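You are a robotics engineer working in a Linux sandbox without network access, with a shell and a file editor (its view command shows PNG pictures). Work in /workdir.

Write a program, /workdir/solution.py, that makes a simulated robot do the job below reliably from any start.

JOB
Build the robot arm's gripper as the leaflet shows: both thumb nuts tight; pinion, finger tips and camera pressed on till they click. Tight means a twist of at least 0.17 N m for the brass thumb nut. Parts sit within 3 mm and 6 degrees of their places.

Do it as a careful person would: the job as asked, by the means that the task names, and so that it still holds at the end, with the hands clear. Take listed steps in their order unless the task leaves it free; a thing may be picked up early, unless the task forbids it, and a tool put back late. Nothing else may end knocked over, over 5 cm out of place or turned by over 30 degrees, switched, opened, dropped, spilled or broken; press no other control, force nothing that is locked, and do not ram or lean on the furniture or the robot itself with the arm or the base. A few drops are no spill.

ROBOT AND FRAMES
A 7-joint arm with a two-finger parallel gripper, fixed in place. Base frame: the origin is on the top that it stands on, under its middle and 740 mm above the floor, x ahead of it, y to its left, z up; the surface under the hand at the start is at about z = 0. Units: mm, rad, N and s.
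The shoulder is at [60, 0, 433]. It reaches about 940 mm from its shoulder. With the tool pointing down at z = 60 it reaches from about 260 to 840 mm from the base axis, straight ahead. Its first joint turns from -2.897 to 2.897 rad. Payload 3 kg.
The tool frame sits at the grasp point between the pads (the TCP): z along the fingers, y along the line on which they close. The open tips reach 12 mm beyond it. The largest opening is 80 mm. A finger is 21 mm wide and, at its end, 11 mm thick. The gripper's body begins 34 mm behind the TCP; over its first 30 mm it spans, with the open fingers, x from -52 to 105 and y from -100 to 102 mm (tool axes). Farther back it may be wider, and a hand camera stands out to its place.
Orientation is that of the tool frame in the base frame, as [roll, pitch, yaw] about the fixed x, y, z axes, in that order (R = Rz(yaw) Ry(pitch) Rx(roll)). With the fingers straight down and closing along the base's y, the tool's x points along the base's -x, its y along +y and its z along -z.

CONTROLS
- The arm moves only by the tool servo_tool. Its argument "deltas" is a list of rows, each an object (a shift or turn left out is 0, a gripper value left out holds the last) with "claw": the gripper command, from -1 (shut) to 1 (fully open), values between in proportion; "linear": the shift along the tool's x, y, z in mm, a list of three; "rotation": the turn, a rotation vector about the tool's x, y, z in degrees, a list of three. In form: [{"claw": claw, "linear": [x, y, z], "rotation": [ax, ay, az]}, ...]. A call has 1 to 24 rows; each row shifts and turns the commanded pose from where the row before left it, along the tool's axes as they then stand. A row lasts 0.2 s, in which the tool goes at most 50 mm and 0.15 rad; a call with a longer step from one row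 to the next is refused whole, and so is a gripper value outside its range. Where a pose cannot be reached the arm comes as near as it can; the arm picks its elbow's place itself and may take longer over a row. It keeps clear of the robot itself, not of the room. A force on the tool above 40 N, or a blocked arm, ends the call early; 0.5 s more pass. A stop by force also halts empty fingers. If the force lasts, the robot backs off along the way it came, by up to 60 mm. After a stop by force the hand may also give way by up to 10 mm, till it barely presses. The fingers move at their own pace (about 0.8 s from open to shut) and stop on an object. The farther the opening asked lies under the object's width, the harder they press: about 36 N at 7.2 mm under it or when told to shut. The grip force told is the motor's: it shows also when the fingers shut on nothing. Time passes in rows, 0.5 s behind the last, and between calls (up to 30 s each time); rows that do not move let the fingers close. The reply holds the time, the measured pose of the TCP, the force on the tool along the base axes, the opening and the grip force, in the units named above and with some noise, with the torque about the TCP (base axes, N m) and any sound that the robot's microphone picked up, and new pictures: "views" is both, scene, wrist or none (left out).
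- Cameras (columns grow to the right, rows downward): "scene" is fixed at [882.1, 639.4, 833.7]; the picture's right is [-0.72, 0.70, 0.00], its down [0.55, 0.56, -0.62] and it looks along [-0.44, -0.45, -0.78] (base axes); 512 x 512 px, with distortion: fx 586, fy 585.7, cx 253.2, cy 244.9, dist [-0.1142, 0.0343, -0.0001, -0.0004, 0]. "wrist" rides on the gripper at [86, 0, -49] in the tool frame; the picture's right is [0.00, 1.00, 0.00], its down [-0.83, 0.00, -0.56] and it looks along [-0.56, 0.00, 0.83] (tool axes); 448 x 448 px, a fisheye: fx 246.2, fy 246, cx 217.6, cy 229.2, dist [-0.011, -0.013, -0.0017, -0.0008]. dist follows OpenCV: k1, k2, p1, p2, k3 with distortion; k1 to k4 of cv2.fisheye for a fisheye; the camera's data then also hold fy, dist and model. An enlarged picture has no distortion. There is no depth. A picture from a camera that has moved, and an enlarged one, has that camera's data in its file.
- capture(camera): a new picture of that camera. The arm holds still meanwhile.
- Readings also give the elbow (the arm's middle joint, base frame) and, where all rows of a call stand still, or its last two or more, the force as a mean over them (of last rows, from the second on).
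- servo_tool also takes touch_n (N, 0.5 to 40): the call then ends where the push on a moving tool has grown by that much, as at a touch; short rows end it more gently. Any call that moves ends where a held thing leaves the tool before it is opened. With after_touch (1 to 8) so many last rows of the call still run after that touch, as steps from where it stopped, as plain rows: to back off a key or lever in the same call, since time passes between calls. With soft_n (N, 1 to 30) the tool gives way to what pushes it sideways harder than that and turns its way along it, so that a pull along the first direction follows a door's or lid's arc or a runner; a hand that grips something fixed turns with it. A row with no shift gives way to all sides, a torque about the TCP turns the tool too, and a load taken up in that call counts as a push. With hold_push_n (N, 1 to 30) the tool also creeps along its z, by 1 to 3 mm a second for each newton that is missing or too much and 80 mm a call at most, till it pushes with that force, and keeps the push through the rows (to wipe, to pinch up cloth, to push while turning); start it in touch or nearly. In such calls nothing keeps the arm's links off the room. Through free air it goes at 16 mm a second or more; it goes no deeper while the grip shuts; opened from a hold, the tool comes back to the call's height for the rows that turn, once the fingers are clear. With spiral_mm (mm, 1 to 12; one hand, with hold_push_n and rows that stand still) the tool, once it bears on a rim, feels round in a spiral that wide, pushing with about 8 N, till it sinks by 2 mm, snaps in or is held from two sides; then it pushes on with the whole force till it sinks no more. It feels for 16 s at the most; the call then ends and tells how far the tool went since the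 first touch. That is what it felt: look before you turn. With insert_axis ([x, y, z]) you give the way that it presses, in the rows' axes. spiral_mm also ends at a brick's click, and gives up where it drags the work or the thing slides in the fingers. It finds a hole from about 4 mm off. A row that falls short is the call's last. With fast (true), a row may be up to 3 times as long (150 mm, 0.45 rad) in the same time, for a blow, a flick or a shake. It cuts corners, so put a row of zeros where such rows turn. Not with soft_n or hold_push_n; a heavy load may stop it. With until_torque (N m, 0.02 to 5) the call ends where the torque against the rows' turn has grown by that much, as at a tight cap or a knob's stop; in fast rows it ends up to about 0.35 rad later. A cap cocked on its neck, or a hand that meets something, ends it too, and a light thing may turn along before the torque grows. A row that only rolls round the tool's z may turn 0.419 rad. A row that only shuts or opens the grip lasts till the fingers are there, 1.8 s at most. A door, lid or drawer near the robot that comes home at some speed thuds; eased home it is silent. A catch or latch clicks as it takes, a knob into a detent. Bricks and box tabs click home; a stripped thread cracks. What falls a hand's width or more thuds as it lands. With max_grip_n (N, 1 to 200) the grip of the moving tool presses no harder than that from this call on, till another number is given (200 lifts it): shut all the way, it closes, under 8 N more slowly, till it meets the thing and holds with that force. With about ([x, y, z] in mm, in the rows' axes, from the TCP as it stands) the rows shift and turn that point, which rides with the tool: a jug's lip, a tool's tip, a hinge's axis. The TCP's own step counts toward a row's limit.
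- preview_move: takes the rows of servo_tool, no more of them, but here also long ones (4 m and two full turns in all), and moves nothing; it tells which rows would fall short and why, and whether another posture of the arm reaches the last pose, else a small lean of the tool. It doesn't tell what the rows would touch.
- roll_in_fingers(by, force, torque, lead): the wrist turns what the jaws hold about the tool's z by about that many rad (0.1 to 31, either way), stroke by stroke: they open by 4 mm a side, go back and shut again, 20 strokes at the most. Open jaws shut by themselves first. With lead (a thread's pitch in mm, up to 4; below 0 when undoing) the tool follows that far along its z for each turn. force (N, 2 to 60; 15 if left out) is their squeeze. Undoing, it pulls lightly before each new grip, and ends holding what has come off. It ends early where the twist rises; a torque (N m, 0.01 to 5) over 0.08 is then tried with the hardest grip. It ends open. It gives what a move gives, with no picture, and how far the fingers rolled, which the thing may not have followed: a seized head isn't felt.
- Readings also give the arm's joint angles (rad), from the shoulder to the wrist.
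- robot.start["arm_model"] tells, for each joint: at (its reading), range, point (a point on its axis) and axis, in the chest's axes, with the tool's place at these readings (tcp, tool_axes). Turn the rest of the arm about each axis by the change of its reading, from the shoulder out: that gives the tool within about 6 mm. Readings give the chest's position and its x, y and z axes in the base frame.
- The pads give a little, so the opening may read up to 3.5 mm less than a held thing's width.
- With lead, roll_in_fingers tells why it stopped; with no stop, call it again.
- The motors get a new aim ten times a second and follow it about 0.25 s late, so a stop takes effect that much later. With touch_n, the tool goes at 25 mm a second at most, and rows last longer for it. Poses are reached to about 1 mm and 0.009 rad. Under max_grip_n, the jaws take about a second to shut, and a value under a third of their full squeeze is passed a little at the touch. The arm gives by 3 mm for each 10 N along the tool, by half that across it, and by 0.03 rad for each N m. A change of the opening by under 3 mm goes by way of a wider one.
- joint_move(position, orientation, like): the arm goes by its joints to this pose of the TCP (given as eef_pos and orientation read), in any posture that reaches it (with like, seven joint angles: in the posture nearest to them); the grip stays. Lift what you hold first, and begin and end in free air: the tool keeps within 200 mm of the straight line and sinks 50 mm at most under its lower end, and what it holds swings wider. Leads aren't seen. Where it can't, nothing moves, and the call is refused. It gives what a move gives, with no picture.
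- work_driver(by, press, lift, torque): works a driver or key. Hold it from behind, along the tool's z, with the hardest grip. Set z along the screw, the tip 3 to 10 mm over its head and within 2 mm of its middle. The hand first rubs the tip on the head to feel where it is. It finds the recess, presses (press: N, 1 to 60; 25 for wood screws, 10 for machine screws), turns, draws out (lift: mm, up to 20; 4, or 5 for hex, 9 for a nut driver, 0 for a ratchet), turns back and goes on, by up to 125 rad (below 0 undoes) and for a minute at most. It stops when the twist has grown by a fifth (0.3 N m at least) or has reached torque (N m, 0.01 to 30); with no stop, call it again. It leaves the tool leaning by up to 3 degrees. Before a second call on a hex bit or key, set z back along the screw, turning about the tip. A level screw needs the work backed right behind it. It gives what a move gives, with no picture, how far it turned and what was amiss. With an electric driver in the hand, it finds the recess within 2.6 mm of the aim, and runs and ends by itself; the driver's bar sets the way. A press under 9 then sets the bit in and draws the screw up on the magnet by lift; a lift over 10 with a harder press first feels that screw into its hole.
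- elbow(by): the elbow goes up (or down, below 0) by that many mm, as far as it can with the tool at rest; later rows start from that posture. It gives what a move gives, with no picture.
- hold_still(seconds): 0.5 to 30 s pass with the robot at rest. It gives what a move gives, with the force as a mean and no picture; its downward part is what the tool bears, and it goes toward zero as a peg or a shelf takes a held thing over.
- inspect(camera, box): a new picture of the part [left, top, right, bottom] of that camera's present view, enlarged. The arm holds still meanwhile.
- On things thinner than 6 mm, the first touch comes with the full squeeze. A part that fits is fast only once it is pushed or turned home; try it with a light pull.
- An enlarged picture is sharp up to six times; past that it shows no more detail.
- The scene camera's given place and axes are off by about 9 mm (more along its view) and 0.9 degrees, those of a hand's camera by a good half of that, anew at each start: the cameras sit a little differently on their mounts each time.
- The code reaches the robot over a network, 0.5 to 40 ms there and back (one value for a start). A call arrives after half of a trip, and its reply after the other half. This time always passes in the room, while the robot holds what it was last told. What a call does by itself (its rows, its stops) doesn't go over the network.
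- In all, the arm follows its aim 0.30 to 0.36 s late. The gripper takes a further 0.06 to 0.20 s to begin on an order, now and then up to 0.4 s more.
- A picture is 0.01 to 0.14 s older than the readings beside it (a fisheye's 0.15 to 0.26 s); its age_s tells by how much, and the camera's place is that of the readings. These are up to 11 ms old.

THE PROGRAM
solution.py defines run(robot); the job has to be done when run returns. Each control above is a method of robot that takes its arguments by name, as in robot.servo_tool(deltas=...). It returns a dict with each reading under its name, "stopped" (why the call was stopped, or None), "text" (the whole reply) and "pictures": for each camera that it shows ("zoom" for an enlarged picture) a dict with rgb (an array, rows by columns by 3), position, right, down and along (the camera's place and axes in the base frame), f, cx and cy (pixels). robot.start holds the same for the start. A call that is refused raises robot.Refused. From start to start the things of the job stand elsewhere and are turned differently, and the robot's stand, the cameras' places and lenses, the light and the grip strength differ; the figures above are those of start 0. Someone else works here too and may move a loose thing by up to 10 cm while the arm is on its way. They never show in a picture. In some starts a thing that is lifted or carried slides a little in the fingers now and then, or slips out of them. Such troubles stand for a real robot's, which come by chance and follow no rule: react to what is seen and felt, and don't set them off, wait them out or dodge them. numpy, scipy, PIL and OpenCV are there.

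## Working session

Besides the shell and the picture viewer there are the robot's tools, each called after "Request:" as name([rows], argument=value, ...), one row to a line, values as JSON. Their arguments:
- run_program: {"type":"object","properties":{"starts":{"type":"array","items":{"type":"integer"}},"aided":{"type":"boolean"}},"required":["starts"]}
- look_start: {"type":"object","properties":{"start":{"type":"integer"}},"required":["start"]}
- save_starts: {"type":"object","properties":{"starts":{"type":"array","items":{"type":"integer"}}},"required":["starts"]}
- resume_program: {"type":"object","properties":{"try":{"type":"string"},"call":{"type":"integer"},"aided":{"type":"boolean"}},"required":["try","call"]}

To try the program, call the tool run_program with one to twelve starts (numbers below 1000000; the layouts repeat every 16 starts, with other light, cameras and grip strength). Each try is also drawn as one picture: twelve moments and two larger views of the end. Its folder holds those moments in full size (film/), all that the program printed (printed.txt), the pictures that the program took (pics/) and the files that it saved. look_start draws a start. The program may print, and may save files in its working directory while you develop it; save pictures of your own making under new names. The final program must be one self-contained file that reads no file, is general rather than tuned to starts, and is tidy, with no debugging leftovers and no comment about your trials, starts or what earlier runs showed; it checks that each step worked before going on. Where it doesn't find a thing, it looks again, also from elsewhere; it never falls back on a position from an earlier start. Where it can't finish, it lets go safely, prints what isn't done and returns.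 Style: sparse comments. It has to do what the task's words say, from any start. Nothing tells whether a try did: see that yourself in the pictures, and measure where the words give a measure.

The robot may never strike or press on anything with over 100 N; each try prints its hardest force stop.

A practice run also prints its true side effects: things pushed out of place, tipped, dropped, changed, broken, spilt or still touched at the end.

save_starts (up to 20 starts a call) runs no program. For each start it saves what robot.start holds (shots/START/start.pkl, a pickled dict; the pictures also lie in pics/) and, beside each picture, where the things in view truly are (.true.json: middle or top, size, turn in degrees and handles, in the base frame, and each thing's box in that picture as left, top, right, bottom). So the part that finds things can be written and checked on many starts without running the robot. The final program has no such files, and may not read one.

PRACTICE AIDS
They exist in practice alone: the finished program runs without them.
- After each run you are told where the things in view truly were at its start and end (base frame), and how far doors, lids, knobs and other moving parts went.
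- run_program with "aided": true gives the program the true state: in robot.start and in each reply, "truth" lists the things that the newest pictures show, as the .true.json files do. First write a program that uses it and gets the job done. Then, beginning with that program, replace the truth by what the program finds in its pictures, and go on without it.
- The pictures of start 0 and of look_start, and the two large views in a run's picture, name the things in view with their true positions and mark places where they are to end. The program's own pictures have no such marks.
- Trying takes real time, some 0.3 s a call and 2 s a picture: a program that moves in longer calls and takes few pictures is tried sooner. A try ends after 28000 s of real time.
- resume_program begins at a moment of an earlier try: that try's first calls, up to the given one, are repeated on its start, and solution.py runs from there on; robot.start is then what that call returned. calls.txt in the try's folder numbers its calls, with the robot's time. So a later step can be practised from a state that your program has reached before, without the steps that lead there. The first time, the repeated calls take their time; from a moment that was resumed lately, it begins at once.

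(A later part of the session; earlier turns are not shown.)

View /workdir/tmp/a.png

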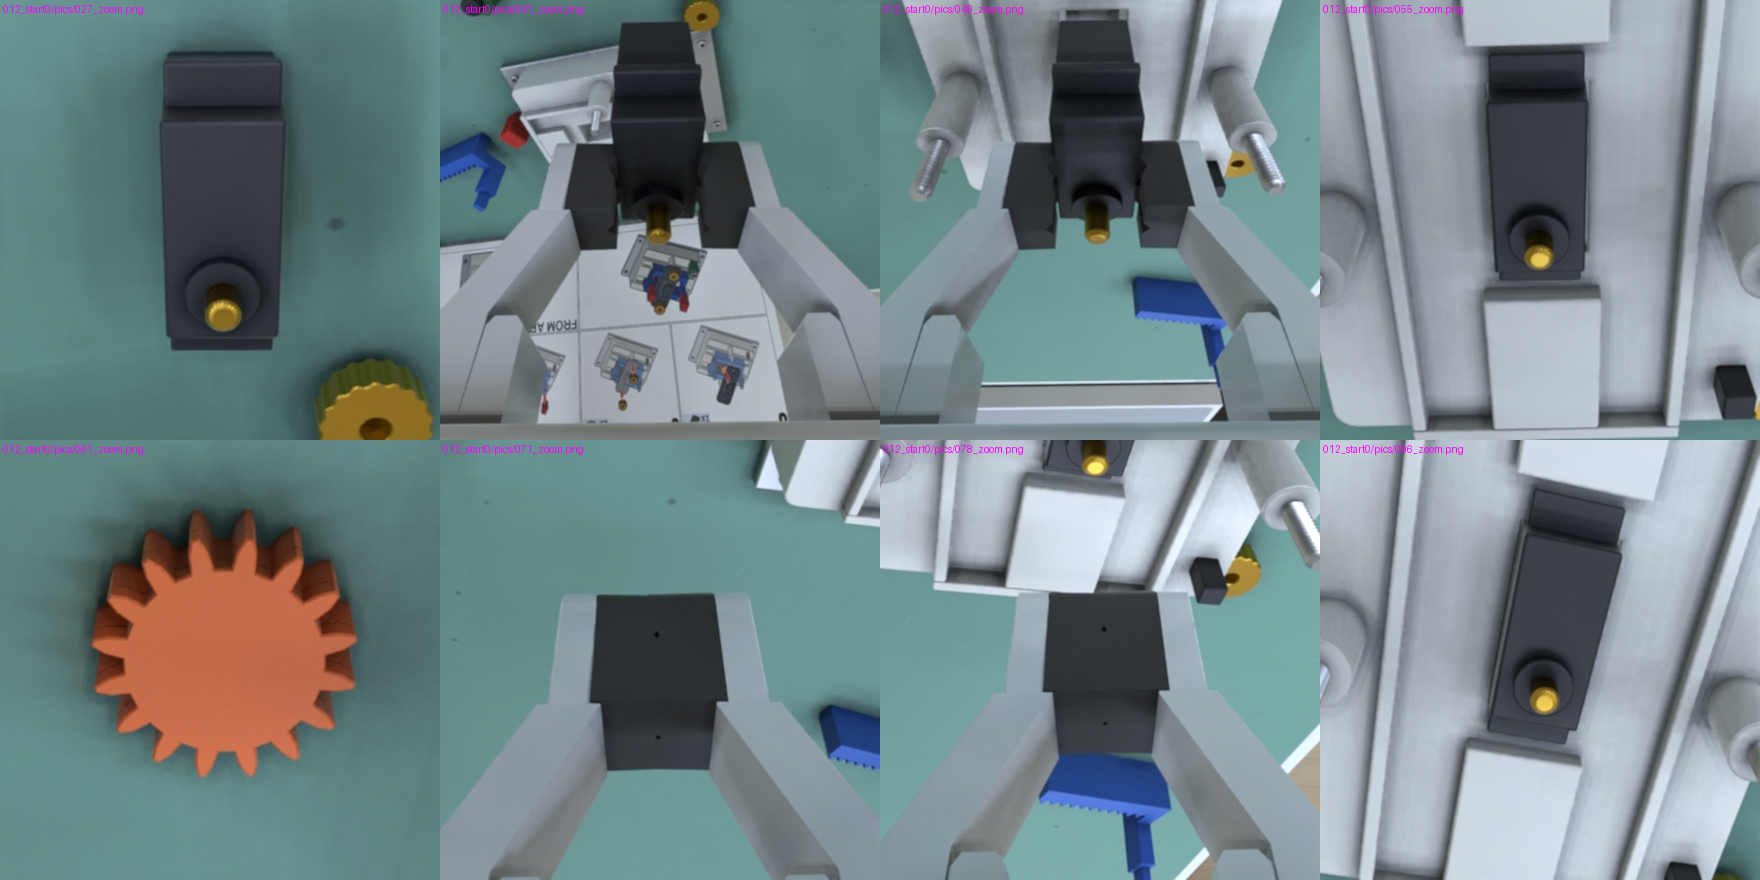

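```bash
cd /workdir && ls -la . dev runs shots | head -100 && cat dev/geo.py
```

```text
.:
total 52
drwxr-xr-x  8 agent agent  4096 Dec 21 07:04 .
drwxr-xr-x 22 root  root   4096 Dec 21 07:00 ..
drwxr-xr-x  2 agent agent  4096 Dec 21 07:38 dev
drwxr-xr-x  2 agent agent  4096 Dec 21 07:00 pics
drwxr-xr-x 13 agent agent  4096 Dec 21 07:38 runs
drwxr-xr-x 18 agent agent  4096 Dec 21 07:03 shots
-rw-r--r--  1 agent agent 19545 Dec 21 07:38 solution.py
drwxr-xr-x  3 agent agent  4096 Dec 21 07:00 start0
drwxr-xr-x  2 agent agent  4096 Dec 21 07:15 tmp

dev:
total 82960
drwxr-xr-x 2 agent agent     4096 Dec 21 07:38 .
drwxr-xr-x 8 agent agent     4096 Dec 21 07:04 ..
-rw-r--r-- 1 agent agent     2290 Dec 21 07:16 ba0.py
-rw-r--r-- 1 agent agent     2336 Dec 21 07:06 base.py
-rw-r--r-- 1 agent agent     3600 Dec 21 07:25 dbg.py
-rw-r--r-- 1 agent agent     3342 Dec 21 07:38 exp_arm.py
-rw-r--r-- 1 agent agent    11270 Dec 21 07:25 geo.py
-rw-r--r-- 1 agent agent      902 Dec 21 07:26 house.pkl
-rw-r--r-- 1 agent agent     2028 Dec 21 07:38 models.py
-rw-r--r-- 1 agent agent      476 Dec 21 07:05 mont.py
-rw-r--r-- 1 agent agent      528 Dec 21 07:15 show.py
-rw-r--r-- 1 agent agent      701 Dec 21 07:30 show2.py
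-rw-r--r-- 1 agent agent      828 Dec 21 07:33 show3.py
-rw-r--r-- 1 agent agent     1532 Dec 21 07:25 t_house.py
-rw-r--r-- 1 agent agent     3405 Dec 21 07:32 t_parts.py
-rw-r--r-- 1 agent agent     1047 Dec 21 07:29 t_steps.py
-rw-r--r-- 1 agent agent      691 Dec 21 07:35 tri.py
-rw-r--r-- 1 agent agent 25309727 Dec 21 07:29 views10.pkl
-rw-r--r-- 1 agent agent  9037356 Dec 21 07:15 views4.pkl
-rw-r--r-- 1 agent agent 31333447 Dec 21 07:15 views7.pkl
-rw-r--r-- 1 agent agent 19182667 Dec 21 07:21 views8.pkl

runs:
total 52
drwxr-xr-x 13 agent agent 4096 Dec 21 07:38 .
drwxr-xr-x  8 agent agent 4096 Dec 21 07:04 ..
drwxr-xr-x  4 agent agent 4096 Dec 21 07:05 002_start0
drwxr-xr-x  4 agent agent 4096 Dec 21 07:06 003_start0
drwxr-xr-x  4 agent agent 4096 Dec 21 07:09 004_start0
drwxr-xr-x  3 agent agent 4096 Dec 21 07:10 005_start5
drwxr-xr-x  4 agent agent 4096 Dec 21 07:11 006_start0
drwxr-xr-x  4 agent agent 4096 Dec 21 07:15 007_start0
drwxr-xr-x  4 agent agent 4096 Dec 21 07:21 008_start0
drwxr-xr-x  4 agent agent 4096 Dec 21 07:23 009_start0
drwxr-xr-x  4 agent agent 4096 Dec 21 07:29 010_start0
drwxr-xr-x  4 agent agent 4096 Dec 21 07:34 011_start0
drwxr-xr-x  4 agent agent 4096 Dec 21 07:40 012_start0

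shots:
total 72
drwxr-xr-x 18 agent agent 4096 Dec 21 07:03 .
drwxr-xr-x  8 agent agent 4096 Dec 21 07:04 ..
drwxr-xr-x  3 agent agent 4096 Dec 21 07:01 0
drwxr-xr-x  3 agent agent 4096 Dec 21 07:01 1
drwxr-xr-x  3 agent agent 4096 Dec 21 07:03 10
drwxr-xr-x  3 agent agent 4096 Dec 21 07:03 11
drwxr-xr-x  3 agent agent 4096 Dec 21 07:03 12
drwxr-xr-x  3 agent agent 4096 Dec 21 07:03 13
drwxr-xr-x  3 agent agent 4096 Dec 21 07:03 14
drwxr-xr-x  3 agent agent 4096 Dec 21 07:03 15
drwxr-xr-x  3 agent agent 4096 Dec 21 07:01 2
drwxr-xr-x  3 agent agent 4096 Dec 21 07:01 3
drwxr-xr-x  3 agent agent 4096 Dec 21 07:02 4
drwxr-xr-x  3 agent agent 4096 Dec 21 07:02 5
drwxr-xr-x  3 agent agent 4096 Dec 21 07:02 6
drwxr-xr-x  3 agent agent 4096 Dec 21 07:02 7
drwxr-xr-x  3 agent agent 4096 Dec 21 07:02 8
drwxr-xr-x  3 agent agent 4096 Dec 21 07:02 9
import cv2
import numpy as np
from scipy.spatial.transform import Rotation


# ---------------------------------------------------------------- frames

def turn(vector):
    return Rotation.from_rotvec(np.asarray(vector, float)).as_matrix()


def frame(place=(0, 0, 0), axes=None):
    T = np.eye(4)
    T[:3, 3] = place
    if axes is not None:
        T[:3, :3] = axes
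    return T


def flat(x, y, z, yaw):
    return frame((x, y, z), turn((0, 0, yaw)))


def apply(T, points):
    return np.asarray(points, float) @ T[:3, :3].T + T[:3, 3]


def inverse(T):
    return frame(-T[:3, :3].T @ T[:3, 3], T[:3, :3].T)


def shifted(T, by):
    return frame(T[:3, 3] + by, T[:3, :3])


def yaw_of(T):
    return np.arctan2(T[1, 0], T[0, 0])


def wrap(angle, period=2 * np.pi):
    return (angle + period / 2) % period - period / 2


def rotation_between(A, B):
    """The rotation vector, in base axes, that takes A's axes to B's."""
    return Rotation.from_matrix(B[:3, :3] @ A[:3, :3].T).as_rotvec()


# ---------------------------------------------------------------- solids

class Solid:
    """A convex body: the hull of its corners, grown by a radius."""

    def __init__(self, corners, radius=0.0):
        self.corners = np.asarray(corners, float)
        self.radius = radius


def prism(outline, z0, z1, radius=0.0):
    return Solid([(x, y, z) for z in {z0 + radius, z1 - radius} for x, y in outline], radius)


def box(x0, x1, y0, y1, z0, z1, radius=0.0):
    r = radius
    return prism([(x, y) for x in (x0 + r, x1 - r) for y in (y0 + r, y1 - r)], z0, z1, r)


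def circle(x, y, r, n=36):
    a = np.arange(n) * 2 * np.pi / n
    return np.c_[x + r * np.cos(a), y + r * np.sin(a)]


def rod(x, y, r, z0, z1, radius=0.0):
    return prism(circle(x, y, r - radius), z0, z1, radius)


def rounded(hx, hy, r):
    ring = circle(0, 0, r, 24) @ turn((0, 0, np.pi / 24))[:2, :2] / np.cos(np.pi / 24)
    return ring + np.sign(ring) * (hx - r, hy - r)


# ---------------------------------------------------------------- pictures

class View:
    """A picture with its camera, whose stated place is corrected by `mount`."""

    def __init__(self, picture, mount=np.zeros(6)):
        self.picture = picture
        self.rgb = np.asarray(picture['rgb'])
        self.focal = np.array([picture['f'], picture.get('fy', picture['f'])])
        self.centre = np.array([picture['cx'], picture['cy']])
        self.model = picture.get('model')
        self.dist = np.asarray(picture.get('dist', ()), float)
        axes = np.array([picture['right'], picture['down'], picture['along']], float)
        u, _, vt = np.linalg.svd(axes)
        self.stated = frame(picture['position'], (u @ vt).T)
        self.inks = {}
        self.correct(mount)

    def correct(self, mount):
        self.pose = self.stated @ frame(mount[:3], turn(mount[3:]))

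    def depth(self, points):
        return (points - self.pose[:3, 3]) @ self.pose[:3, 2]

    def project(self, points):
        q = (np.atleast_2d(points) - self.pose[:3, 3]) @ self.pose[:3, :3]
        if self.model == 'fisheye':
            r = np.maximum(np.hypot(q[:, 0], q[:, 1]), 1e-9)
            t = np.arctan2(r, q[:, 2])
            xy = q[:, :2] * (t * np.polyval([*self.dist[::-1], 1], np.minimum(t * t, 2)) / r)[:, None]
        else:
            xy = q[:, :2] / np.maximum(q[:, 2:], 1e-3)
            if self.model:
                r2 = np.minimum((xy ** 2).sum(1, keepdims=True), 1)
                xy = xy * (1 + self.dist[0] * r2 + self.dist[1] * r2 ** 2)
        return xy * self.focal + self.centre

    def rays(self, pixels):
        seen = (np.atleast_2d(pixels) - self.centre) / self.focal
        if self.model == 'fisheye':
            r = np.maximum(np.linalg.norm(seen, axis=1), 1e-9)
            t = r
            for _ in range(6):
                t = r / np.polyval([*self.dist[::-1], 1], np.minimum(t * t, 2))
            q = np.c_[seen * (np.sin(t) / r)[:, None], np.cos(t)]
        else:
            xy = seen
            for _ in range(6 if self.model else 0):
                r2 = (xy ** 2).sum(1, keepdims=True)
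                xy = seen / (1 + self.dist[0] * r2 + self.dist[1] * r2 ** 2)
            q = np.c_[xy, np.ones(len(xy))]
        return q / np.linalg.norm(q, axis=1, keepdims=True) @ self.pose[:3, :3].T

    def on_level(self, pixels, z):
        rays = self.rays(pixels)
        return self.pose[:3, 3] + rays * ((z - self.pose[2, 3]) / np.minimum(rays[:, 2], -0.02))[:, None]

    def ink(self, name):
        """A one-channel picture in which the named colour is high."""
        if name not in self.inks:
            rgb = cv2.GaussianBlur(self.rgb.astype(np.float32), (0, 0), 0.8)
            r, g, b = np.moveaxis(rgb, 2, 0)
            total = r + g + b + 45
            self.inks[name] = {
                'light': lambda: total / total.mean() / 2,
                'dark': lambda: -total / total.mean() / 2,
                'white': lambda: (r - 0.3 * g) / total.mean() * 2,
                'blue': lambda: (2 * b - r - g) / total,
                'warm': lambda: 2 * (r - b) / total,
                'green': lambda: 3 * (2 * g - r - b) / total - total / total.mean() / 3,
            }[name]()
        return self.inks[name]


def sample(image, pixels):
    pixels = pixels.astype(np.float32)
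    return cv2.remap(image, pixels[..., 0], pixels[..., 1], cv2.INTER_LINEAR, borderMode=cv2.BORDER_REPLICATE)


def hull_of(view, solid, T):
    """The solid's outline in the picture: corner numbers, pixels, outward normals, radius in pixels."""
    corners = apply(T, solid.corners)
    pixels = view.project(corners)
    order = cv2.convexHull(pixels.astype(np.float32), returnPoints=False)[:, 0]
    ring = pixels[order]
    sides = np.roll(ring, -1, 0) - ring
    normals = np.c_[sides[:, 1], -sides[:, 0]] / np.maximum(np.linalg.norm(sides, axis=1, keepdims=True), 1e-9)
    return order, ring, normals, solid.radius * view.focal[0] / max(view.depth(corners.mean(0)), 1)


def within(hull, pixels, margin):
    _, ring, normals, radius = hull
    return (pixels @ normals.T - (ring * normals).sum(1)).max(1) < radius + margin


def outline(view, solids, T, hiding=(), spacing=4.0):
    """Points on the joint outline of the solids: in their frame, normals in the picture, radii."""
    hulls = [hull_of(view, s, T) for s in solids]
    points, normals, radii, owner = [], [], [], []
    for i, (solid, (order, ring, outward, _)) in enumerate(zip(solids, hulls)):
        ends = np.r_[0, np.cumsum(np.linalg.norm(np.roll(ring, -1, 0) - ring, axis=1))]
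        at = np.linspace(0, ends[-1], int(np.clip(ends[-1] / spacing, 4, 400)), endpoint=False) + 1e-3
        side = np.clip(np.searchsorted(ends, at) - 1, 0, len(order) - 1)
        share = ((at - ends[side]) / np.maximum(np.diff(ends)[side], 1e-9))[:, None]
        points.append(solid.corners[order[side]] * (1 - share) + solid.corners[np.roll(order, -1)[side]] * share)
        normals.append(outward[side])
        radii.append(np.full(len(at), solid.radius))
        owner.append(np.full(len(at), i))
    points, normals, radii, owner = map(np.concatenate, (points, normals, radii, owner))
    pixels = edge_pixels(view, apply(T, points), normals, radii)
    keep = ((pixels > 4) & (pixels < np.array(view.rgb.shape[1::-1]) - 5)).all(1)
    for i, hull in enumerate(hulls):
        keep &= (owner == i) | ~within(hull, pixels + 2 * normals, 0.3)
    for solid, place in hiding:
        keep &= ~within(hull_of(view, solid, place), pixels, 5)
    return points[keep], normals[keep], radii[keep]


def edge_pixels(view, points, normals, radii):
    """Where rounded edges show: a sphere off the lens axis is drawn wider."""
    rays = points - view.pose[:3, 3]
    across = np.c_[-normals[:, 1], normals[:, 0], np.zeros(len(normals))] @ view.pose[:3, :3].T
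    out = np.cross(across, rays)
    out /= np.maximum(np.linalg.norm(out, axis=1, keepdims=True), 1e-9)
    return view.project(points + out * radii[:, None])


def find_edges(view, ink, pixels, normals, reach):
    """The offsets along the normals at which the ink drops most, and the size of the drop."""
    steps = np.arange(-reach - 3, reach + 3.1, 0.5)
    line = pixels[:, None] + normals[:, None] * steps[:, None]
    side = np.c_[-normals[:, 1], normals[:, 0]][:, None]
    level = sum(sample(view.ink(ink), line + k * side) for k in (-1, 0, 1)) / 3
    drop = level[:, :-4] - level[:, 4:]
    at = steps[2:-2]
    best = np.argmax((drop * np.exp(-0.5 * (at / (reach + 1)) ** 2))[:, 2:-2], axis=1) + 2
    rows = np.arange(len(pixels))
    strength = drop[rows, best]
    colour = sum(sample(view.rgb.astype(np.float32), line + k * side) for k in (-1, 0, 1))
    change = np.linalg.norm(colour[:, :-4] - colour[:, 4:], axis=2)
    near = best[:, None] + np.arange(-2, 3)
    best = np.clip(best + np.argmax(change[rows[:, None], near], axis=1) - 2, 1, len(at) - 2)
    a, b, c = (change[rows, best + k] for k in (-1, 0, 1))
    return at[best] + 0.25 * np.clip((a - c) / np.minimum(a - 2 * b + c, -1e-6), -2, 2), strength


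def fit_edges(scene, start, spread, reaches=(12, 8, 5, 3, 3)):
    """Fits parameters so that model outlines meet the edges in pictures.

    scene(x) lists (view, pose, features, hiding), a feature being (solids, ink); spread is
    how far each parameter is expected to lie from its start. Returns the parameters, the
    share of the outline that was matched, and the parameters' standard errors.
    """
    start, spread = np.asarray(start, float), np.asarray(spread, float)
    x = start.copy()
    step = np.minimum(spread * 1e-3, 1e-3)
    for reach in reaches:
        marks = []
        for i, (view, T, features, hiding) in enumerate(scene(x)):
            found = []
            for solids, ink in features:
                points, normals, radii = outline(view, solids, T, hiding)
                if len(points):
                    pixels = edge_pixels(view, apply(T, points), normals, radii)
                    offset, strength = find_edges(view, ink, pixels, normals, reach)
                    bulge = ((pixels - view.project(apply(T, points))) * normals).sum(1)
                    found.append((points, normals, (pixels * normals).sum(1) + offset - bulge, strength))
            if found:
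                marks.append((i, *map(np.concatenate, zip(*found))))
        if not marks:
            return x, 0.0, spread

        def misses(x):
            now = scene(x)
            return np.concatenate([(now[i][0].project(apply(now[i][1], p)) * n).sum(1) - at for i, p, n, at, _ in marks])

        trust = np.clip((np.concatenate([m[4] for m in marks]) - 0.01) / 0.05, 0, 1)
        miss = misses(x)
        J = np.array([(misses(x + d) - miss) / d.sum() for d in np.diag(step)]).T
        move = np.zeros(len(x))
        for scale in np.geomspace(reach, max(reach / 4, 0.7), 8):
            left = miss + J @ move
            weight = trust / (1 + (left / scale) ** 2) ** 2 / 9
            H = J.T @ (J * weight[:, None]) + np.diag(spread ** -2.0)
            move = -np.linalg.solve(H, J.T @ (miss * weight) + (x - start) / spread ** 2)
        x = x + move
    scene(x)
    matched = np.mean((np.abs(miss + J @ move) < 1.5) & (trust > 0.3))
    return x, matched, np.sqrt(np.diag(np.linalg.inv(H)))
```

```bash
cd /workdir && cat dev/models.py dev/exp_arm.py dev/dbg.py dev/mont.py
```

```text
# ---------------------------------------------------------------- the kit

DECK = 34.0
STUDS = (46.0, -46.0)
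PEG = (50.0, 48.0)

HOUSING_SOLIDS = [
    box(-83.8, 83.8, -58, 58, 0, 5.2),
    prism(rounded(66, 57, 6.5), 5.2, DECK),
    box(-66, 66, -34.9, 34.9, DECK, 39.7),
    *[rod(0, y, 7.4, DECK, 58.7) for y in STUDS],
    *[rod(0, y, 2.9, 58.7, 73.8, 0.5) for y in STUDS],
]
POCKET = box(-30.5, 10.5, -10.5, 10.5, DECK, DECK)
PEG_SOLID = box(PEG[0] - 4, PEG[0] + 4, PEG[1] - 4, PEG[1] + 4, DECK, 45.6, 0.4)
HOUSING = [
    (HOUSING_SOLIDS, 'white'),
    ([POCKET], 'dark'),
    ([PEG_SOLID], 'dark'),
    ([box(20.1, 62, -13.7, 13.7, 39.4, 39.4)], 'light'),
    ([box(-62, -40.1, -13.7, 13.7, 39.4, 39.4)], 'light'),
    ([box(-62, 62, -31.4, 31.4, 39.7, 39.7)], 'dark'),
]


def jaw_solids():
    teeth = [prism([(x - 2.1, 18.8), (x + 2.1, 18.8), (x + 0.5, 14.1), (x - 0.5, 14.1), (x, 21)], 0, 24)
             for x in -72.7 + 2 * np.pi * np.arange(12)]
    return [box(-76, 5, 18.8, 30.9, 0, 24), box(-5, 5, -8, 20, 14.5, 24), box(-5, 5, -8, 8, 14.5, 43.8),
            box(-2.9, 2.9, -5, 5, 42, 56.8, 0.5), *teeth]


def pinion_solids():
    tooth = np.array([(12.5, -1.7), (12.5, 1.7), (16, 1.35), (16, -1.35), (17.9, 0.5), (17.9, -0.5)])
    return [rod(0, 0, 13.5, 1, 11.2), *[prism(tooth @ turn((0, 0, k * np.pi / 8))[:2, :2], 1, 11.2) for k in range(16)]]


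FEATURES = {
    'servo': [([box(-30, 10, -10, 10, 0, 37.2, 0.5), box(-37, 17, -9.8, 9.8, 27.8, 29.8, 0.3),
                rod(0, 0, 6.3, 36, 39.6)], 'dark'), ([rod(0, 0, 3, 39.1, 46.2, 0.5)], 'warm')],
    'pinion': [(pinion_solids(), 'warm')],
    'jaw': [(jaw_solids(), 'blue')],
    'bridge': [([prism(rounded(18.5, 56.5, 8.5), 0, 4, 0.5), box(-8, 8, -14, 14, 0, 16, 1)], 'dark')],
    'nut': [([rod(0, 0, 12.15, 4.5, 14), rod(0, 0, 7, 0, 5)], 'warm'), ([rod(0, 0, 3.65, 14, 14)], 'dark')],
    'tip': [([box(-7.5, 7.5, -10, 10, 0, 23.2, 1.8)], 'warm')],
    'camera': [([box(-9, 9, -9, 9, 0, 22.3, 1.6), rod(0, 0, 6.5, 21, 27.8, 0.5)], 'dark')],
}
def down(yaw):
    c, s = np.cos(yaw), np.sin(yaw)
    return np.array([[c, s, 0], [s, -c, 0], [0, 0, -1.0]])

class Arm:
    def __init__(s, robot):
        s.r = robot; s.read(robot.start); s.aim = s.pose.copy()
        s.mount = frame([86, 0, -49], np.array([[0, 1, 0], [-.8275, 0, -.5614], [-.5614, 0, .8275]]).T)
    def read(s, r):
        s.last = r; s.pose = frame(r['eef_pos'], Rotation.from_euler('xyz', r['orientation']).as_matrix())
    def rel(s, T):
        return wrap(yaw_of(T) - np.pi - np.arctan2(T[1, 3], T[0, 3] - 60) - 0.785) + 0.785
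    def go(s, T, step=45, rest=0, tag='', **kw):
        A = s.aim
        dy = wrap(yaw_of(T) - yaw_of(A)); want = s.rel(T) - s.rel(A)
        dy += 2 * np.pi * np.round((want - dy) / 2 / np.pi)
        t0 = rotation_between(frame(axes=down(yaw_of(A))), A); t1 = rotation_between(frame(axes=down(yaw_of(T))), T)
        n = int(max(1, np.ceil(np.linalg.norm(T[:3, 3] - A[:3, 3]) / step), np.ceil((abs(dy) + np.linalg.norm(t1 - t0)) / 0.13)))
        rows = []; P = A
        for u in np.arange(1, n + 1) / n:
            Q = frame(A[:3, 3] * (1 - u) + T[:3, 3] * u, turn(t0 * (1 - u) + t1 * u) @ down(yaw_of(A) + u * dy))
            D = inverse(P) @ Q; P = Q
            rows.append({'linear': D[:3, 3].tolist(), 'rotation': np.degrees(Rotation.from_matrix(D[:3, :3]).as_rotvec()).tolist()})
        rows += [{}] * rest
        for i in range(0, len(rows), 24):
            s.read(s.r.servo_tool(deltas=rows[i:i + 24], **kw))
            if s.last['stopped']: break
        s.aim = s.pose.copy() if s.last['stopped'] or 'hold_push_n' in kw else T.copy()
        s.say(tag, T)
    def say(s, tag, T=None):
        r = s.last
        extra = [l for l in r['text'].split('\n') if l.split(':')[0] not in ('time', 'eef_pos', 'orientation', 'contact_force', 'moment', 'grip_width', 'grasp_force', 'joint angles', 'elbow', 'chest position', 'chest axes')]
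        if tag or r['stopped']:
            print(tag, r['time'], 'z', r['eef_pos'][2], 'err', None if T is None else ((s.pose - T)[:3, 3].round(1), (rotation_between(T, s.pose) * 1e3).round(0)), 'F', r['contact_force'], r['moment'], 'w', r['grip_width'], r['grasp_force'], extra)
    def fine(s, T, tag='fine'):
        s.go(T, rest=1)
        for i in range(3):
            e = (T - s.pose)[:3, 3]
            if np.hypot(*e[:2]) < 0.45: break
            s.go(shifted(s.aim, e * 0.6), rest=1)
        s.say(tag, T)
    def claw(s, w, tag='claw', **kw):
        s.read(s.r.servo_tool(deltas=[{'claw': float(np.clip(w / 40 - 1, -1, 1))}], **kw)); s.say(tag)
    def look(s, P, half):
        s.read(s.r.hold_still(seconds=0.5))
        full = dict(s.r.start['pictures']['wrist']); v = View(full); v.pose = s.pose @ s.mount
        u = v.project(np.array(P, float))[0]; h = max(half / np.linalg.norm(P - v.pose[:3, 3]) * full['f'], 20)
        z = s.r.inspect(camera='wrist', box=[int(max(0, u[0] - h)), int(max(0, u[1] - h)), int(min(448, u[0] + h)), int(min(448, u[1] + h))])
        s.truth = z.get('truth')
        v = View(z['pictures']['zoom']); v.tool = s.pose.copy(); v.pose = s.pose @ s.mount
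        LOG.append((z['pictures']['zoom'], s.pose.copy(), s.last['grip_width'], s.note)); pickle.dump(LOG, open('log.pkl', 'wb'))
        return v
    note = ''
import pickle
LOG = []
np.set_printoptions(suppress=True, linewidth=200)
import cv2, numpy as np, pickle
from geo import *
def overlay(view, T, features, hiding=(), k=2):
    im = cv2.resize(view.rgb, None, fx=k, fy=k, interpolation=cv2.INTER_CUBIC)
    for solids, ink in features:
        p, n, r = outline(view, solids, T, hiding)
        if not len(p): continue
        px = edge_pixels(view, apply(T, p), n, r)
        off, st = find_edges(view, ink, px, n, 3)
        for q, o, s in zip(px, off, st):
            c = (0, 255, 0) if abs(o) < 1 and s > 0.025 else (255, 0, 255)
            cv2.circle(im, tuple(((q + .5) * k - .5).round().astype(int)), 1, c, -1 if k > 1 else 0)
    return im
def save(ims, name='tmp/a.png', cols=2):
    ims = list(ims)
    while len(ims) % cols: ims.append(np.zeros_like(ims[0]))
    cv2.imwrite(name, np.vstack([np.hstack(ims[i:i + cols]) for i in range(0, len(ims), cols)])[:, :, ::-1])

def fit_dims(build, dims, free, scene, x0, spread, reaches=(6, 4, 3, 3, 2, 2)):
    """alternates: finite differences on dims through re-sampled outlines"""
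    dims = dict(dims); x = np.array(x0, float); spread = np.array(spread, float)
    for reach in reaches:
        feats = build(dims); marks = []
        for i, (view, T, _, hiding) in enumerate(scene(x, feats)):
            for j, (solids, ink) in enumerate(feats):
                p, n, r = outline(view, solids, T, hiding)
                if not len(p): continue
                px = edge_pixels(view, apply(T, p), n, r)
                off, st = find_edges(view, ink, px, n, reach)
                # owner = solid whose support is nearest
                S = np.array([support(view, s, T, n) for s in solids])
                inside = np.array([within(hull_of(view, s, T), px, 1.0) for s in solids])
                own = np.argmin(np.abs(S - (px * n).sum(1)) + 100 * ~inside, 0)
                marks.append((i, j, own, n, (px * n).sum(1) + off, st))
        def res(x, dims):
            feats = build(dims); sc = scene(x, feats); out = []
            for i, j, own, n, at, st in marks:
                v = np.zeros(len(n))
                for o in set(own): v[own == o] = support(sc[i][0], feats[j][0][o], sc[i][1], n[own == o], True)
                out.append(v - at)
            return np.concatenate(out)
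        r0 = res(x, dims); trust = np.clip((np.concatenate([m[5] for m in marks]) - .01) / .05, 0, 1)
        st = np.minimum(spread * 1e-3, 1e-3)
        J = [(res(x + d, dims) - res(x - d, dims)) / d.sum() / 2 for d in np.diag(st)]
        J += [(res(x, {**dims, k: dims[k] + 1e-2}) - res(x, {**dims, k: dims[k] - 1e-2})) / 2e-2 for k in free]
        J = np.array(J).T; sp = np.r_[spread, np.full(len(free), 1.0)]; mv = np.zeros(J.shape[1])
        for scale in np.geomspace(reach, max(reach / 4, .6), 8):
            w = trust / (1 + ((r0 + J @ mv) / scale) ** 2) ** 2 / 4
            H = J.T @ (J * w[:, None]) + np.diag(sp ** -2.); mv = -np.linalg.solve(H, J.T @ (r0 * w))
        x = x + mv[:len(x)]
        for k, d in zip(free, mv[len(x):]): dims[k] += d
    sd = np.sqrt(np.diag(np.linalg.inv(H))); left = r0 + J @ mv
    print('matched', np.mean((abs(left) < 1.5) & (trust > .3)).round(2), 'mad', np.median(abs(left)).round(2), 'x', x.round(4), 'sd', sd[:len(x)].round(4))
    print(' '.join(f'{k}={dims[k]:.2f}({s:.2f})' for k, s in zip(free, sd[len(x):])))
    return x, dims
def support(view, s, T, n, soft=False):
    C = apply(T, s.corners); d = view.project(C) @ n.T
    if soft:
        w = np.exp((d - d.max(0)) / 1.0); w /= w.sum(0); P = w.T @ C
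    else: P = C[d.argmax(0)]
    return (edge_pixels(view, P, n, np.full(len(n), s.radius)) * n).sum(1)
import sys
from PIL import Image
out=sys.argv[1]; cols=int(sys.argv[2]); sz=int(sys.argv[3]); fs=sys.argv[4:]
from PIL import ImageDraw
W=Image.new('RGB',(sz*cols,sz*((len(fs)+cols-1)//cols)))
for i,f in enumerate(fs):
    im=Image.open(f).convert('RGB'); k=sz/max(im.size); im=im.resize((int(im.size[0]*k),int(im.size[1]*k)),Image.LANCZOS)
    ImageDraw.Draw(im).text((3,3),'/'.join(f.split('/')[-3:]),fill=(255,0,255))
    W.paste(im,(sz*(i%cols),sz*(i//cols)))
W.save(out)
```

```bash
cd /workdir && tail -60 solution.py; cat dev/t_house.py; cat dev/t_parts.py; ls start0/pics runs/012_start0 runs/012_start0/*/ | head -80
```

```text
            s.go(shifted(s.aim, e * 0.6), rest=1)
        s.say(tag, T)
    def claw(s, w, tag='claw', **kw):
        s.read(s.r.servo_tool(deltas=[{'claw': float(np.clip(w / 40 - 1, -1, 1))}], **kw)); s.say(tag)
    def look(s, P, half):
        s.read(s.r.hold_still(seconds=0.5))
        full = dict(s.r.start['pictures']['wrist']); v = View(full); v.pose = s.pose @ s.mount
        u = v.project(np.array(P, float))[0]; h = max(half / np.linalg.norm(P - v.pose[:3, 3]) * full['f'], 20)
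        z = s.r.inspect(camera='wrist', box=[int(max(0, u[0] - h)), int(max(0, u[1] - h)), int(min(448, u[0] + h)), int(min(448, u[1] + h))])
        s.truth = z.get('truth')
        v = View(z['pictures']['zoom']); v.tool = s.pose.copy(); v.pose = s.pose @ s.mount
        LOG.append((z['pictures']['zoom'], s.pose.copy(), s.last['grip_width'], s.note)); pickle.dump(LOG, open('log.pkl', 'wb'))
        return v
    note = ''
import pickle
LOG = []
np.set_printoptions(suppress=True, linewidth=200)

def run(robot):
    a = Arm(robot); H = flat(500, 190, 0, 0); views = []
    a.note = 'housing'
    for yaw, off, side, z, tilt in ((1, -40, 0, 160, 0), (1, 60, 60, 150, 0), (1.5, -20, -50, 150, 0), (2, -30, 0, 160, 0), (2, 0, 50, 150, .35), (1.25, 40, 0, 140, -.3)):
        R = down(yaw * np.pi); p = H[:3, 3] + R[:, 0] * off + R[:, 1] * side + [0, 0, z]
        a.go(frame(p, R @ turn((0, tilt, 0))))
        views.append(a.look(H[:3, 3] + [0, 0, 30], 85))
    M0 = a.mount
    def scene(x):
        for v in views: v.pose = v.tool @ M0 @ frame(x[4:7], turn(x[7:]))
        return [(v, flat(*x[:4]), HOUSING, ()) for v in views]
    x, m, sd = fit_edges(scene, [500, 190, 0, 0, -1.6, 4.6, 9, .005, 0, .011], [5, 5, 5, .05, 5, 5, 5, .02, .02, .02])
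    print(x.round(4), m, sd.round(4)); H = flat(*x[:4]); a.mount = M0 @ frame(x[4:7], turn(x[7:]))
    def locate(kind, T0, half):
        a.note = kind
        v = a.look(T0[:3, 3] + [0, 0, 15], half)
        y, m, sd = fit_edges(lambda y: [(v, flat(y[0], y[1], H[2, 3], y[2]), FEATURES[kind], ())], [*T0[:2, 3], yaw_of(T0)], [3, 3, .05], (25, 15, 8, 5, 3, 3))
        print(kind, y.round(3), m, sd.round(3)); return flat(y[0], y[1], H[2, 3], y[2])
    def inhand(kind, G, half):
        a.note = 'held ' + kind; T0 = a.pose @ inverse(G)
        v = a.look(a.pose[:3, 3] + [0, 0, -10], half)
    def pick(kind, T0, G, w, half):
        a.go(shifted(a.aim, [0, 0, max(0, 150 - a.aim[2, 3])]))
        a.go(shifted(T0 @ G, [0, 0, 110])); a.claw(w + 14, '')
        T = locate(kind, T0, half); P = T @ G
        a.fine(shifted(P, [0, 0, 25]), ''); a.go(P, step=10, tag='at'); 
        before = a.pose.copy(); a.claw(0, 'shut'); G2 = inverse(T) @ before; G2 = shifted(G2, G2[:3, 1] * ((G - G2)[:3, 3] @ G2[:3, 1]))
        a.go(shifted(P, [0, 0, 130]), step=30, tag='lift'); inhand(kind, G2, half)
        return G2
    G = pick('servo', flat(556.7, 318, 0, 4.509), frame((-10, 0, 41.5), down(np.pi)), 20, 40)
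    P = H @ flat(0, 0, DECK - 27.8, 0) @ G
    a.go(shifted(P, [0, 0, 90])); a.fine(shifted(P, [0, 0, 32])); inhand('servo', G, 40)
    a.go(shifted(P, [0, 0, -3]), step=3, touch_n=5, tag='in')
    a.claw(28, 'open'); a.go(shifted(P, [0, 0, 90]), step=30); a.note = 'seated'; a.look(H[:3, 3] + [0, 0, 40], 45); print(a.truth[0])
    G = pick('pinion', flat(501.7, 74, 0, -1.61), frame((0, 0, 13.5), down(np.pi / 16 * 25)), 36, 28)
    P = H @ flat(0, 0, DECK + 11.8, -np.pi / 2) @ G
    a.go(shifted(P, [0, 0, 90])); a.fine(shifted(P, [0, 0, 12])); inhand('pinion', G, 30)
    a.go(shifted(P, [0, 0, -3]), step=2, touch_n=4, tag='in')
    for i in range(10):
        a.go(shifted(a.aim, [0, 0, -1]), tag='press', rest=2)
        if abs(a.last['contact_force'][2]) > 28: break
    a.claw(42, 'open'); a.go(shifted(P, [0, 0, 90]), step=30); a.note = 'seated'; a.look(H[:3, 3] + [0, 0, 40], 45); print([t for t in a.truth if 'pinion' in t['name']])
import sys; sys.path.insert(0,'dev')
from dbg import *
np.set_printoptions(suppress=True,linewidth=150)
V=pickle.load(open('dev/views7.pkl','rb'))
views=[View(v[1]) for v in V if v[0]=='housing']
D=dict(bx=83.3,by=57.2,bz=6,hx=65.4,hy=57,hr=6,deck=35,rx=65.4,ry=34.6,rz=41,ix=61.4,iy=31,p0=-30.5,p1=10.3,py=10.5,l0=20,s0=-40.5,ly=13.4,lz=40,gx=50,gy=48,gw=4,gz=45.5,sy=46,sr=3,sz=75,pr=8,pz=61)
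def build(d):
    globals().update({k+'_':v for k,v in d.items()})
    return [([box(-bx_,bx_,-by_,by_,bz_,bz_),prism(rounded(hx_,hy_,hr_),deck_,deck_),prism(rounded(hx_,hy_,hr_),bz_,deck_),box(-rx_,rx_,-ry_,ry_,deck_,rz_),box(-bx_,bx_,-by_,by_,0,bz_)]+[rod(0,s*sy_,pr_,deck_,pz_) for s in (-1,1)]+[rod(0,s*sy_,sr_,pz_,sz_,0.5) for s in (-1,1)],'white'),
      ([box(p0_,p1_,-py_,py_,deck_,deck_)],'dark'),
      ([box(gx_-gw_,gx_+gw_,gy_-gw_,gy_+gw_,deck_,gz_,0.4)],'dark'),
      ([box(l0_,ix_,-ly_,ly_,lz_,lz_)],'light'),([box(-ix_,s0_,-ly_,ly_,lz_,lz_)],'light'),
      ([box(-ix_,ix_,-iy_,iy_,rz_,rz_)],'dark'),([box(-rx_,rx_,-ry_,ry_,rz_,rz_)],'light')]
def scene(x,feats):
    for v in views: v.correct(x[4:])
    return [(v,flat(*x[:4]),feats,()) for v in views]
x0=np.r_[500.1,189.4,0,0.0024,-1.34,4.97,9.49,0.0066,-0.0004,0.0079]
x,m,sd=fit_edges(lambda x:scene(x,build(D)),x0,[5,5,1e-3,.05,5,5,5,.02,.02,.02]); print(x,m,sd)
x,D=fit_dims(build,D,[k for k in D if k!='deck'],scene,x,[5,5,1e-3,.05,5,5,5,.02,.02,.02])
pickle.dump((x,D),open('dev/house.pkl','wb'))
save([overlay(views[i],flat(*x[:4]),build(D)) for i in (3,13)])
import sys; sys.path.insert(0,'dev')
from dbg import *
np.set_printoptions(suppress=True,linewidth=200)
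x,D=pickle.load(open('dev/house.pkl','rb')); M=x[4:]
V7=pickle.load(open('dev/views7.pkl','rb')); V4=pickle.load(open('dev/views4.pkl','rb')); V8=pickle.load(open('dev/views8.pkl','rb'))
class N:
    def __init__(s,d): s.__dict__.update(d)
def jaw(d):
    d=N(d)
    S=[box(d.x0,d.x1,d.root,d.back,0,d.h),box(-d.pw,d.x1,-d.py,d.root+1,d.az,d.h),box(-d.pw,d.x1,-d.py,d.py,d.az,d.ph),box(-d.gx,d.gx,-d.gy,d.gy,d.ph-2,d.gh,0.5)]
    for k in range(12):
        c=d.t0+k*2*np.pi
        S.append(prism([(c-d.tw,d.root),(c+d.tw,d.root),(c+d.tt,d.tip),(c-d.tt,d.tip),(c,d.root+2)],0,d.h))
    return [(S,'blue')]
def servo(d):
    d=N(d)
    return [([box(d.x0,d.x1,-d.w,d.w,0,d.h,0.5),box(d.t0,d.t1,-d.tw,d.tw,d.tz0,d.tz1,0.3),rod(0,0,d.br,d.h-1,d.bz)],'dark'),([rod(0,0,d.sr,d.bz-.5,d.sz,0.5)],'warm')]
def tip(d):
    d=N(d); return [([box(-d.a,d.a,-d.b,d.b,0,d.h,d.r)],'warm')]
def cam(d):
    d=N(d); return [([box(-d.a,d.a,-d.a,d.a,0,d.h,d.r),rod(0,0,d.lr,d.h-1,d.lz,0.5)],'green')]
def cam2(d):
    d=N(d); return [([box(-d.a,d.a,-d.a,d.a,0,d.h,d.r),rod(0,0,d.lr,d.h-1,d.lz,0.5)],'dark'),([rod(0,0,d.lr,d.h-.5,d.lz,0.5)],'ungreen')]
def nut(d):
    d=N(d); return [([rod(0,0,d.r,d.z0,d.h)],'warm'),([rod(0,0,d.hr,d.h,d.h)],'dark')]
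def pinion(d):
    d=N(d); S=[rod(0,0,d.r,d.z0,d.h)]
    for k in range(16):
        R=turn((0,0,k*np.pi/8))[:2,:2]
        S.append(prism(np.array([(d.r-1,-d.w0),(d.r-1,d.w0),(16,d.w1),(16,-d.w1),(d.R,d.w2),(d.R,-d.w2)])@R.T,d.z0,d.h))
    return [(S,'warm')]
def plate(d):
    d=N(d); return [([prism(rounded(d.a-.5,d.b-.5,d.r-.5),0,d.h,0.5),box(-d.ba,d.ba,-d.bb,d.bb,0,d.bh,1)],'dark')]
old=View.ink
def ink(s,n):
    return -old(s,'green') if n=='ungreen' else old(s,n)
View.ink=ink
def go(build,dims,pics,pose,fixed=()):
    views=[View(p,M) for p in pics]
    sc=lambda x,f:[(v,flat(x[0],x[1],0,x[2]),f,()) for v in views]
    x,m,sd=fit_edges(lambda x:sc(x,build(dims)),[pose[0],pose[1],np.radians(pose[2])],[3,3,.05],(20,12,8,5))
    x,d=fit_dims(build,dims,[k for k in dims if k not in fixed],sc,x,[1,1,.02],(10,7,5,4,3,3))
    return [overlay(v,flat(x[0],x[1],0,x[2]),build(d),k=1) for v in views][:4]
sm=[v[1] for v in V8 if v[0]=='small']
g4=lambda k:[v[1] for v in V4 if v[0]==k]; g7=lambda k:[v[1] for v in V7 if v[0]==k]
ims=[]
o=apply(flat(782,255.3,0,np.radians(73.3)),(35.8,-11.4,0))
ims+=go(jaw,dict(x0=-76.4,x1=4.7,root=18.4,back=30.8,h=23,pw=4.7,py=8,az=6,ph=45,gx=2.8,gy=5,gh=57,t0=-73.1,tw=2.2,tt=.6,tip=13.9),g7('jaw')+g4('jaw'),(o[0],o[1],73.3),['x1'])
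for yaw in (78,):
    o=apply(flat(559,327.3,0,np.radians(yaw)),(-10,0,0))
    ims+=go(servo,dict(x0=-30,x1=10,w=10,h=36,t0=-37,t1=17,tw=9.5,tz0=26,tz1=28.5,br=6.3,bz=38.5,sr=3,sz=46),g7('servo')+g4('servo'),(o[0],o[1],yaw+180))
ims+=go(tip,dict(a=7.5,b=10,h=23,r=1.5),sm[0::3]+g4('tip'),(355,290.3,-165))
ims+=go(cam2,dict(a=9,h=21,r=1.5,lr=6.5,lz=28),sm[1::3]+g4('cam'),(438,313.3,-22))
ims+=go(nut,dict(r=12.2,z0=0,h=14,hr=3.6),sm[2::3]+g4('nut'),(372,336.3,0))
ims+=go(pinion,dict(r=13.5,R=18,w0=1.7,w1=1.3,w2=.5,z0=0,h=11),g4('pinion'),(502,73.3,-92))
ims+=go(plate,dict(a=19,b=57,r=8,h=4,ba=8,bb=14,bh=16),[V7[i][1] for i in (40,43,38)],(145,197.3,-3))
save(ims,cols=5)
im=cv2.imread('tmp/a.png'); cv2.imwrite('tmp/a.png',cv2.resize(im,None,fx=.8,fy=.8,interpolation=cv2.INTER_AREA))
runs/012_start0:
calls.txt
film
film.png
log.pkl
pics
printed.txt
solution.py

runs/012_start0/film/:
00_0s.png
01_13s.png
02_21s.png
03_38s.png
04_43s.png
05_58s.png
06_63s.png
07_74s.png
08_80s.png
09_93s.png
10_99s.png
11_110s.png

runs/012_start0/pics/:
000_scene.json
000_scene.png
000_wrist.json
000_wrist.png
003_zoom.json
003_zoom.png
007_zoom.json
007_zoom.png
010_zoom.json
010_zoom.png
014_zoom.json
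014_zoom.png
017_zoom.json
017_zoom.png
021_zoom.json
021_zoom.png
027_zoom.json
027_zoom.png
041_zoom.json
041_zoom.png
049_zoom.json
049_zoom.png
055_zoom.json
055_zoom.png
061_zoom.json
061_zoom.png
071_zoom.json
071_zoom.png
078_zoom.json
078_zoom.png
096_zoom.json
096_zoom.png

start0/pics:
000_scene.json
000_scene.png
000_wrist.json
000_wrist.png
```

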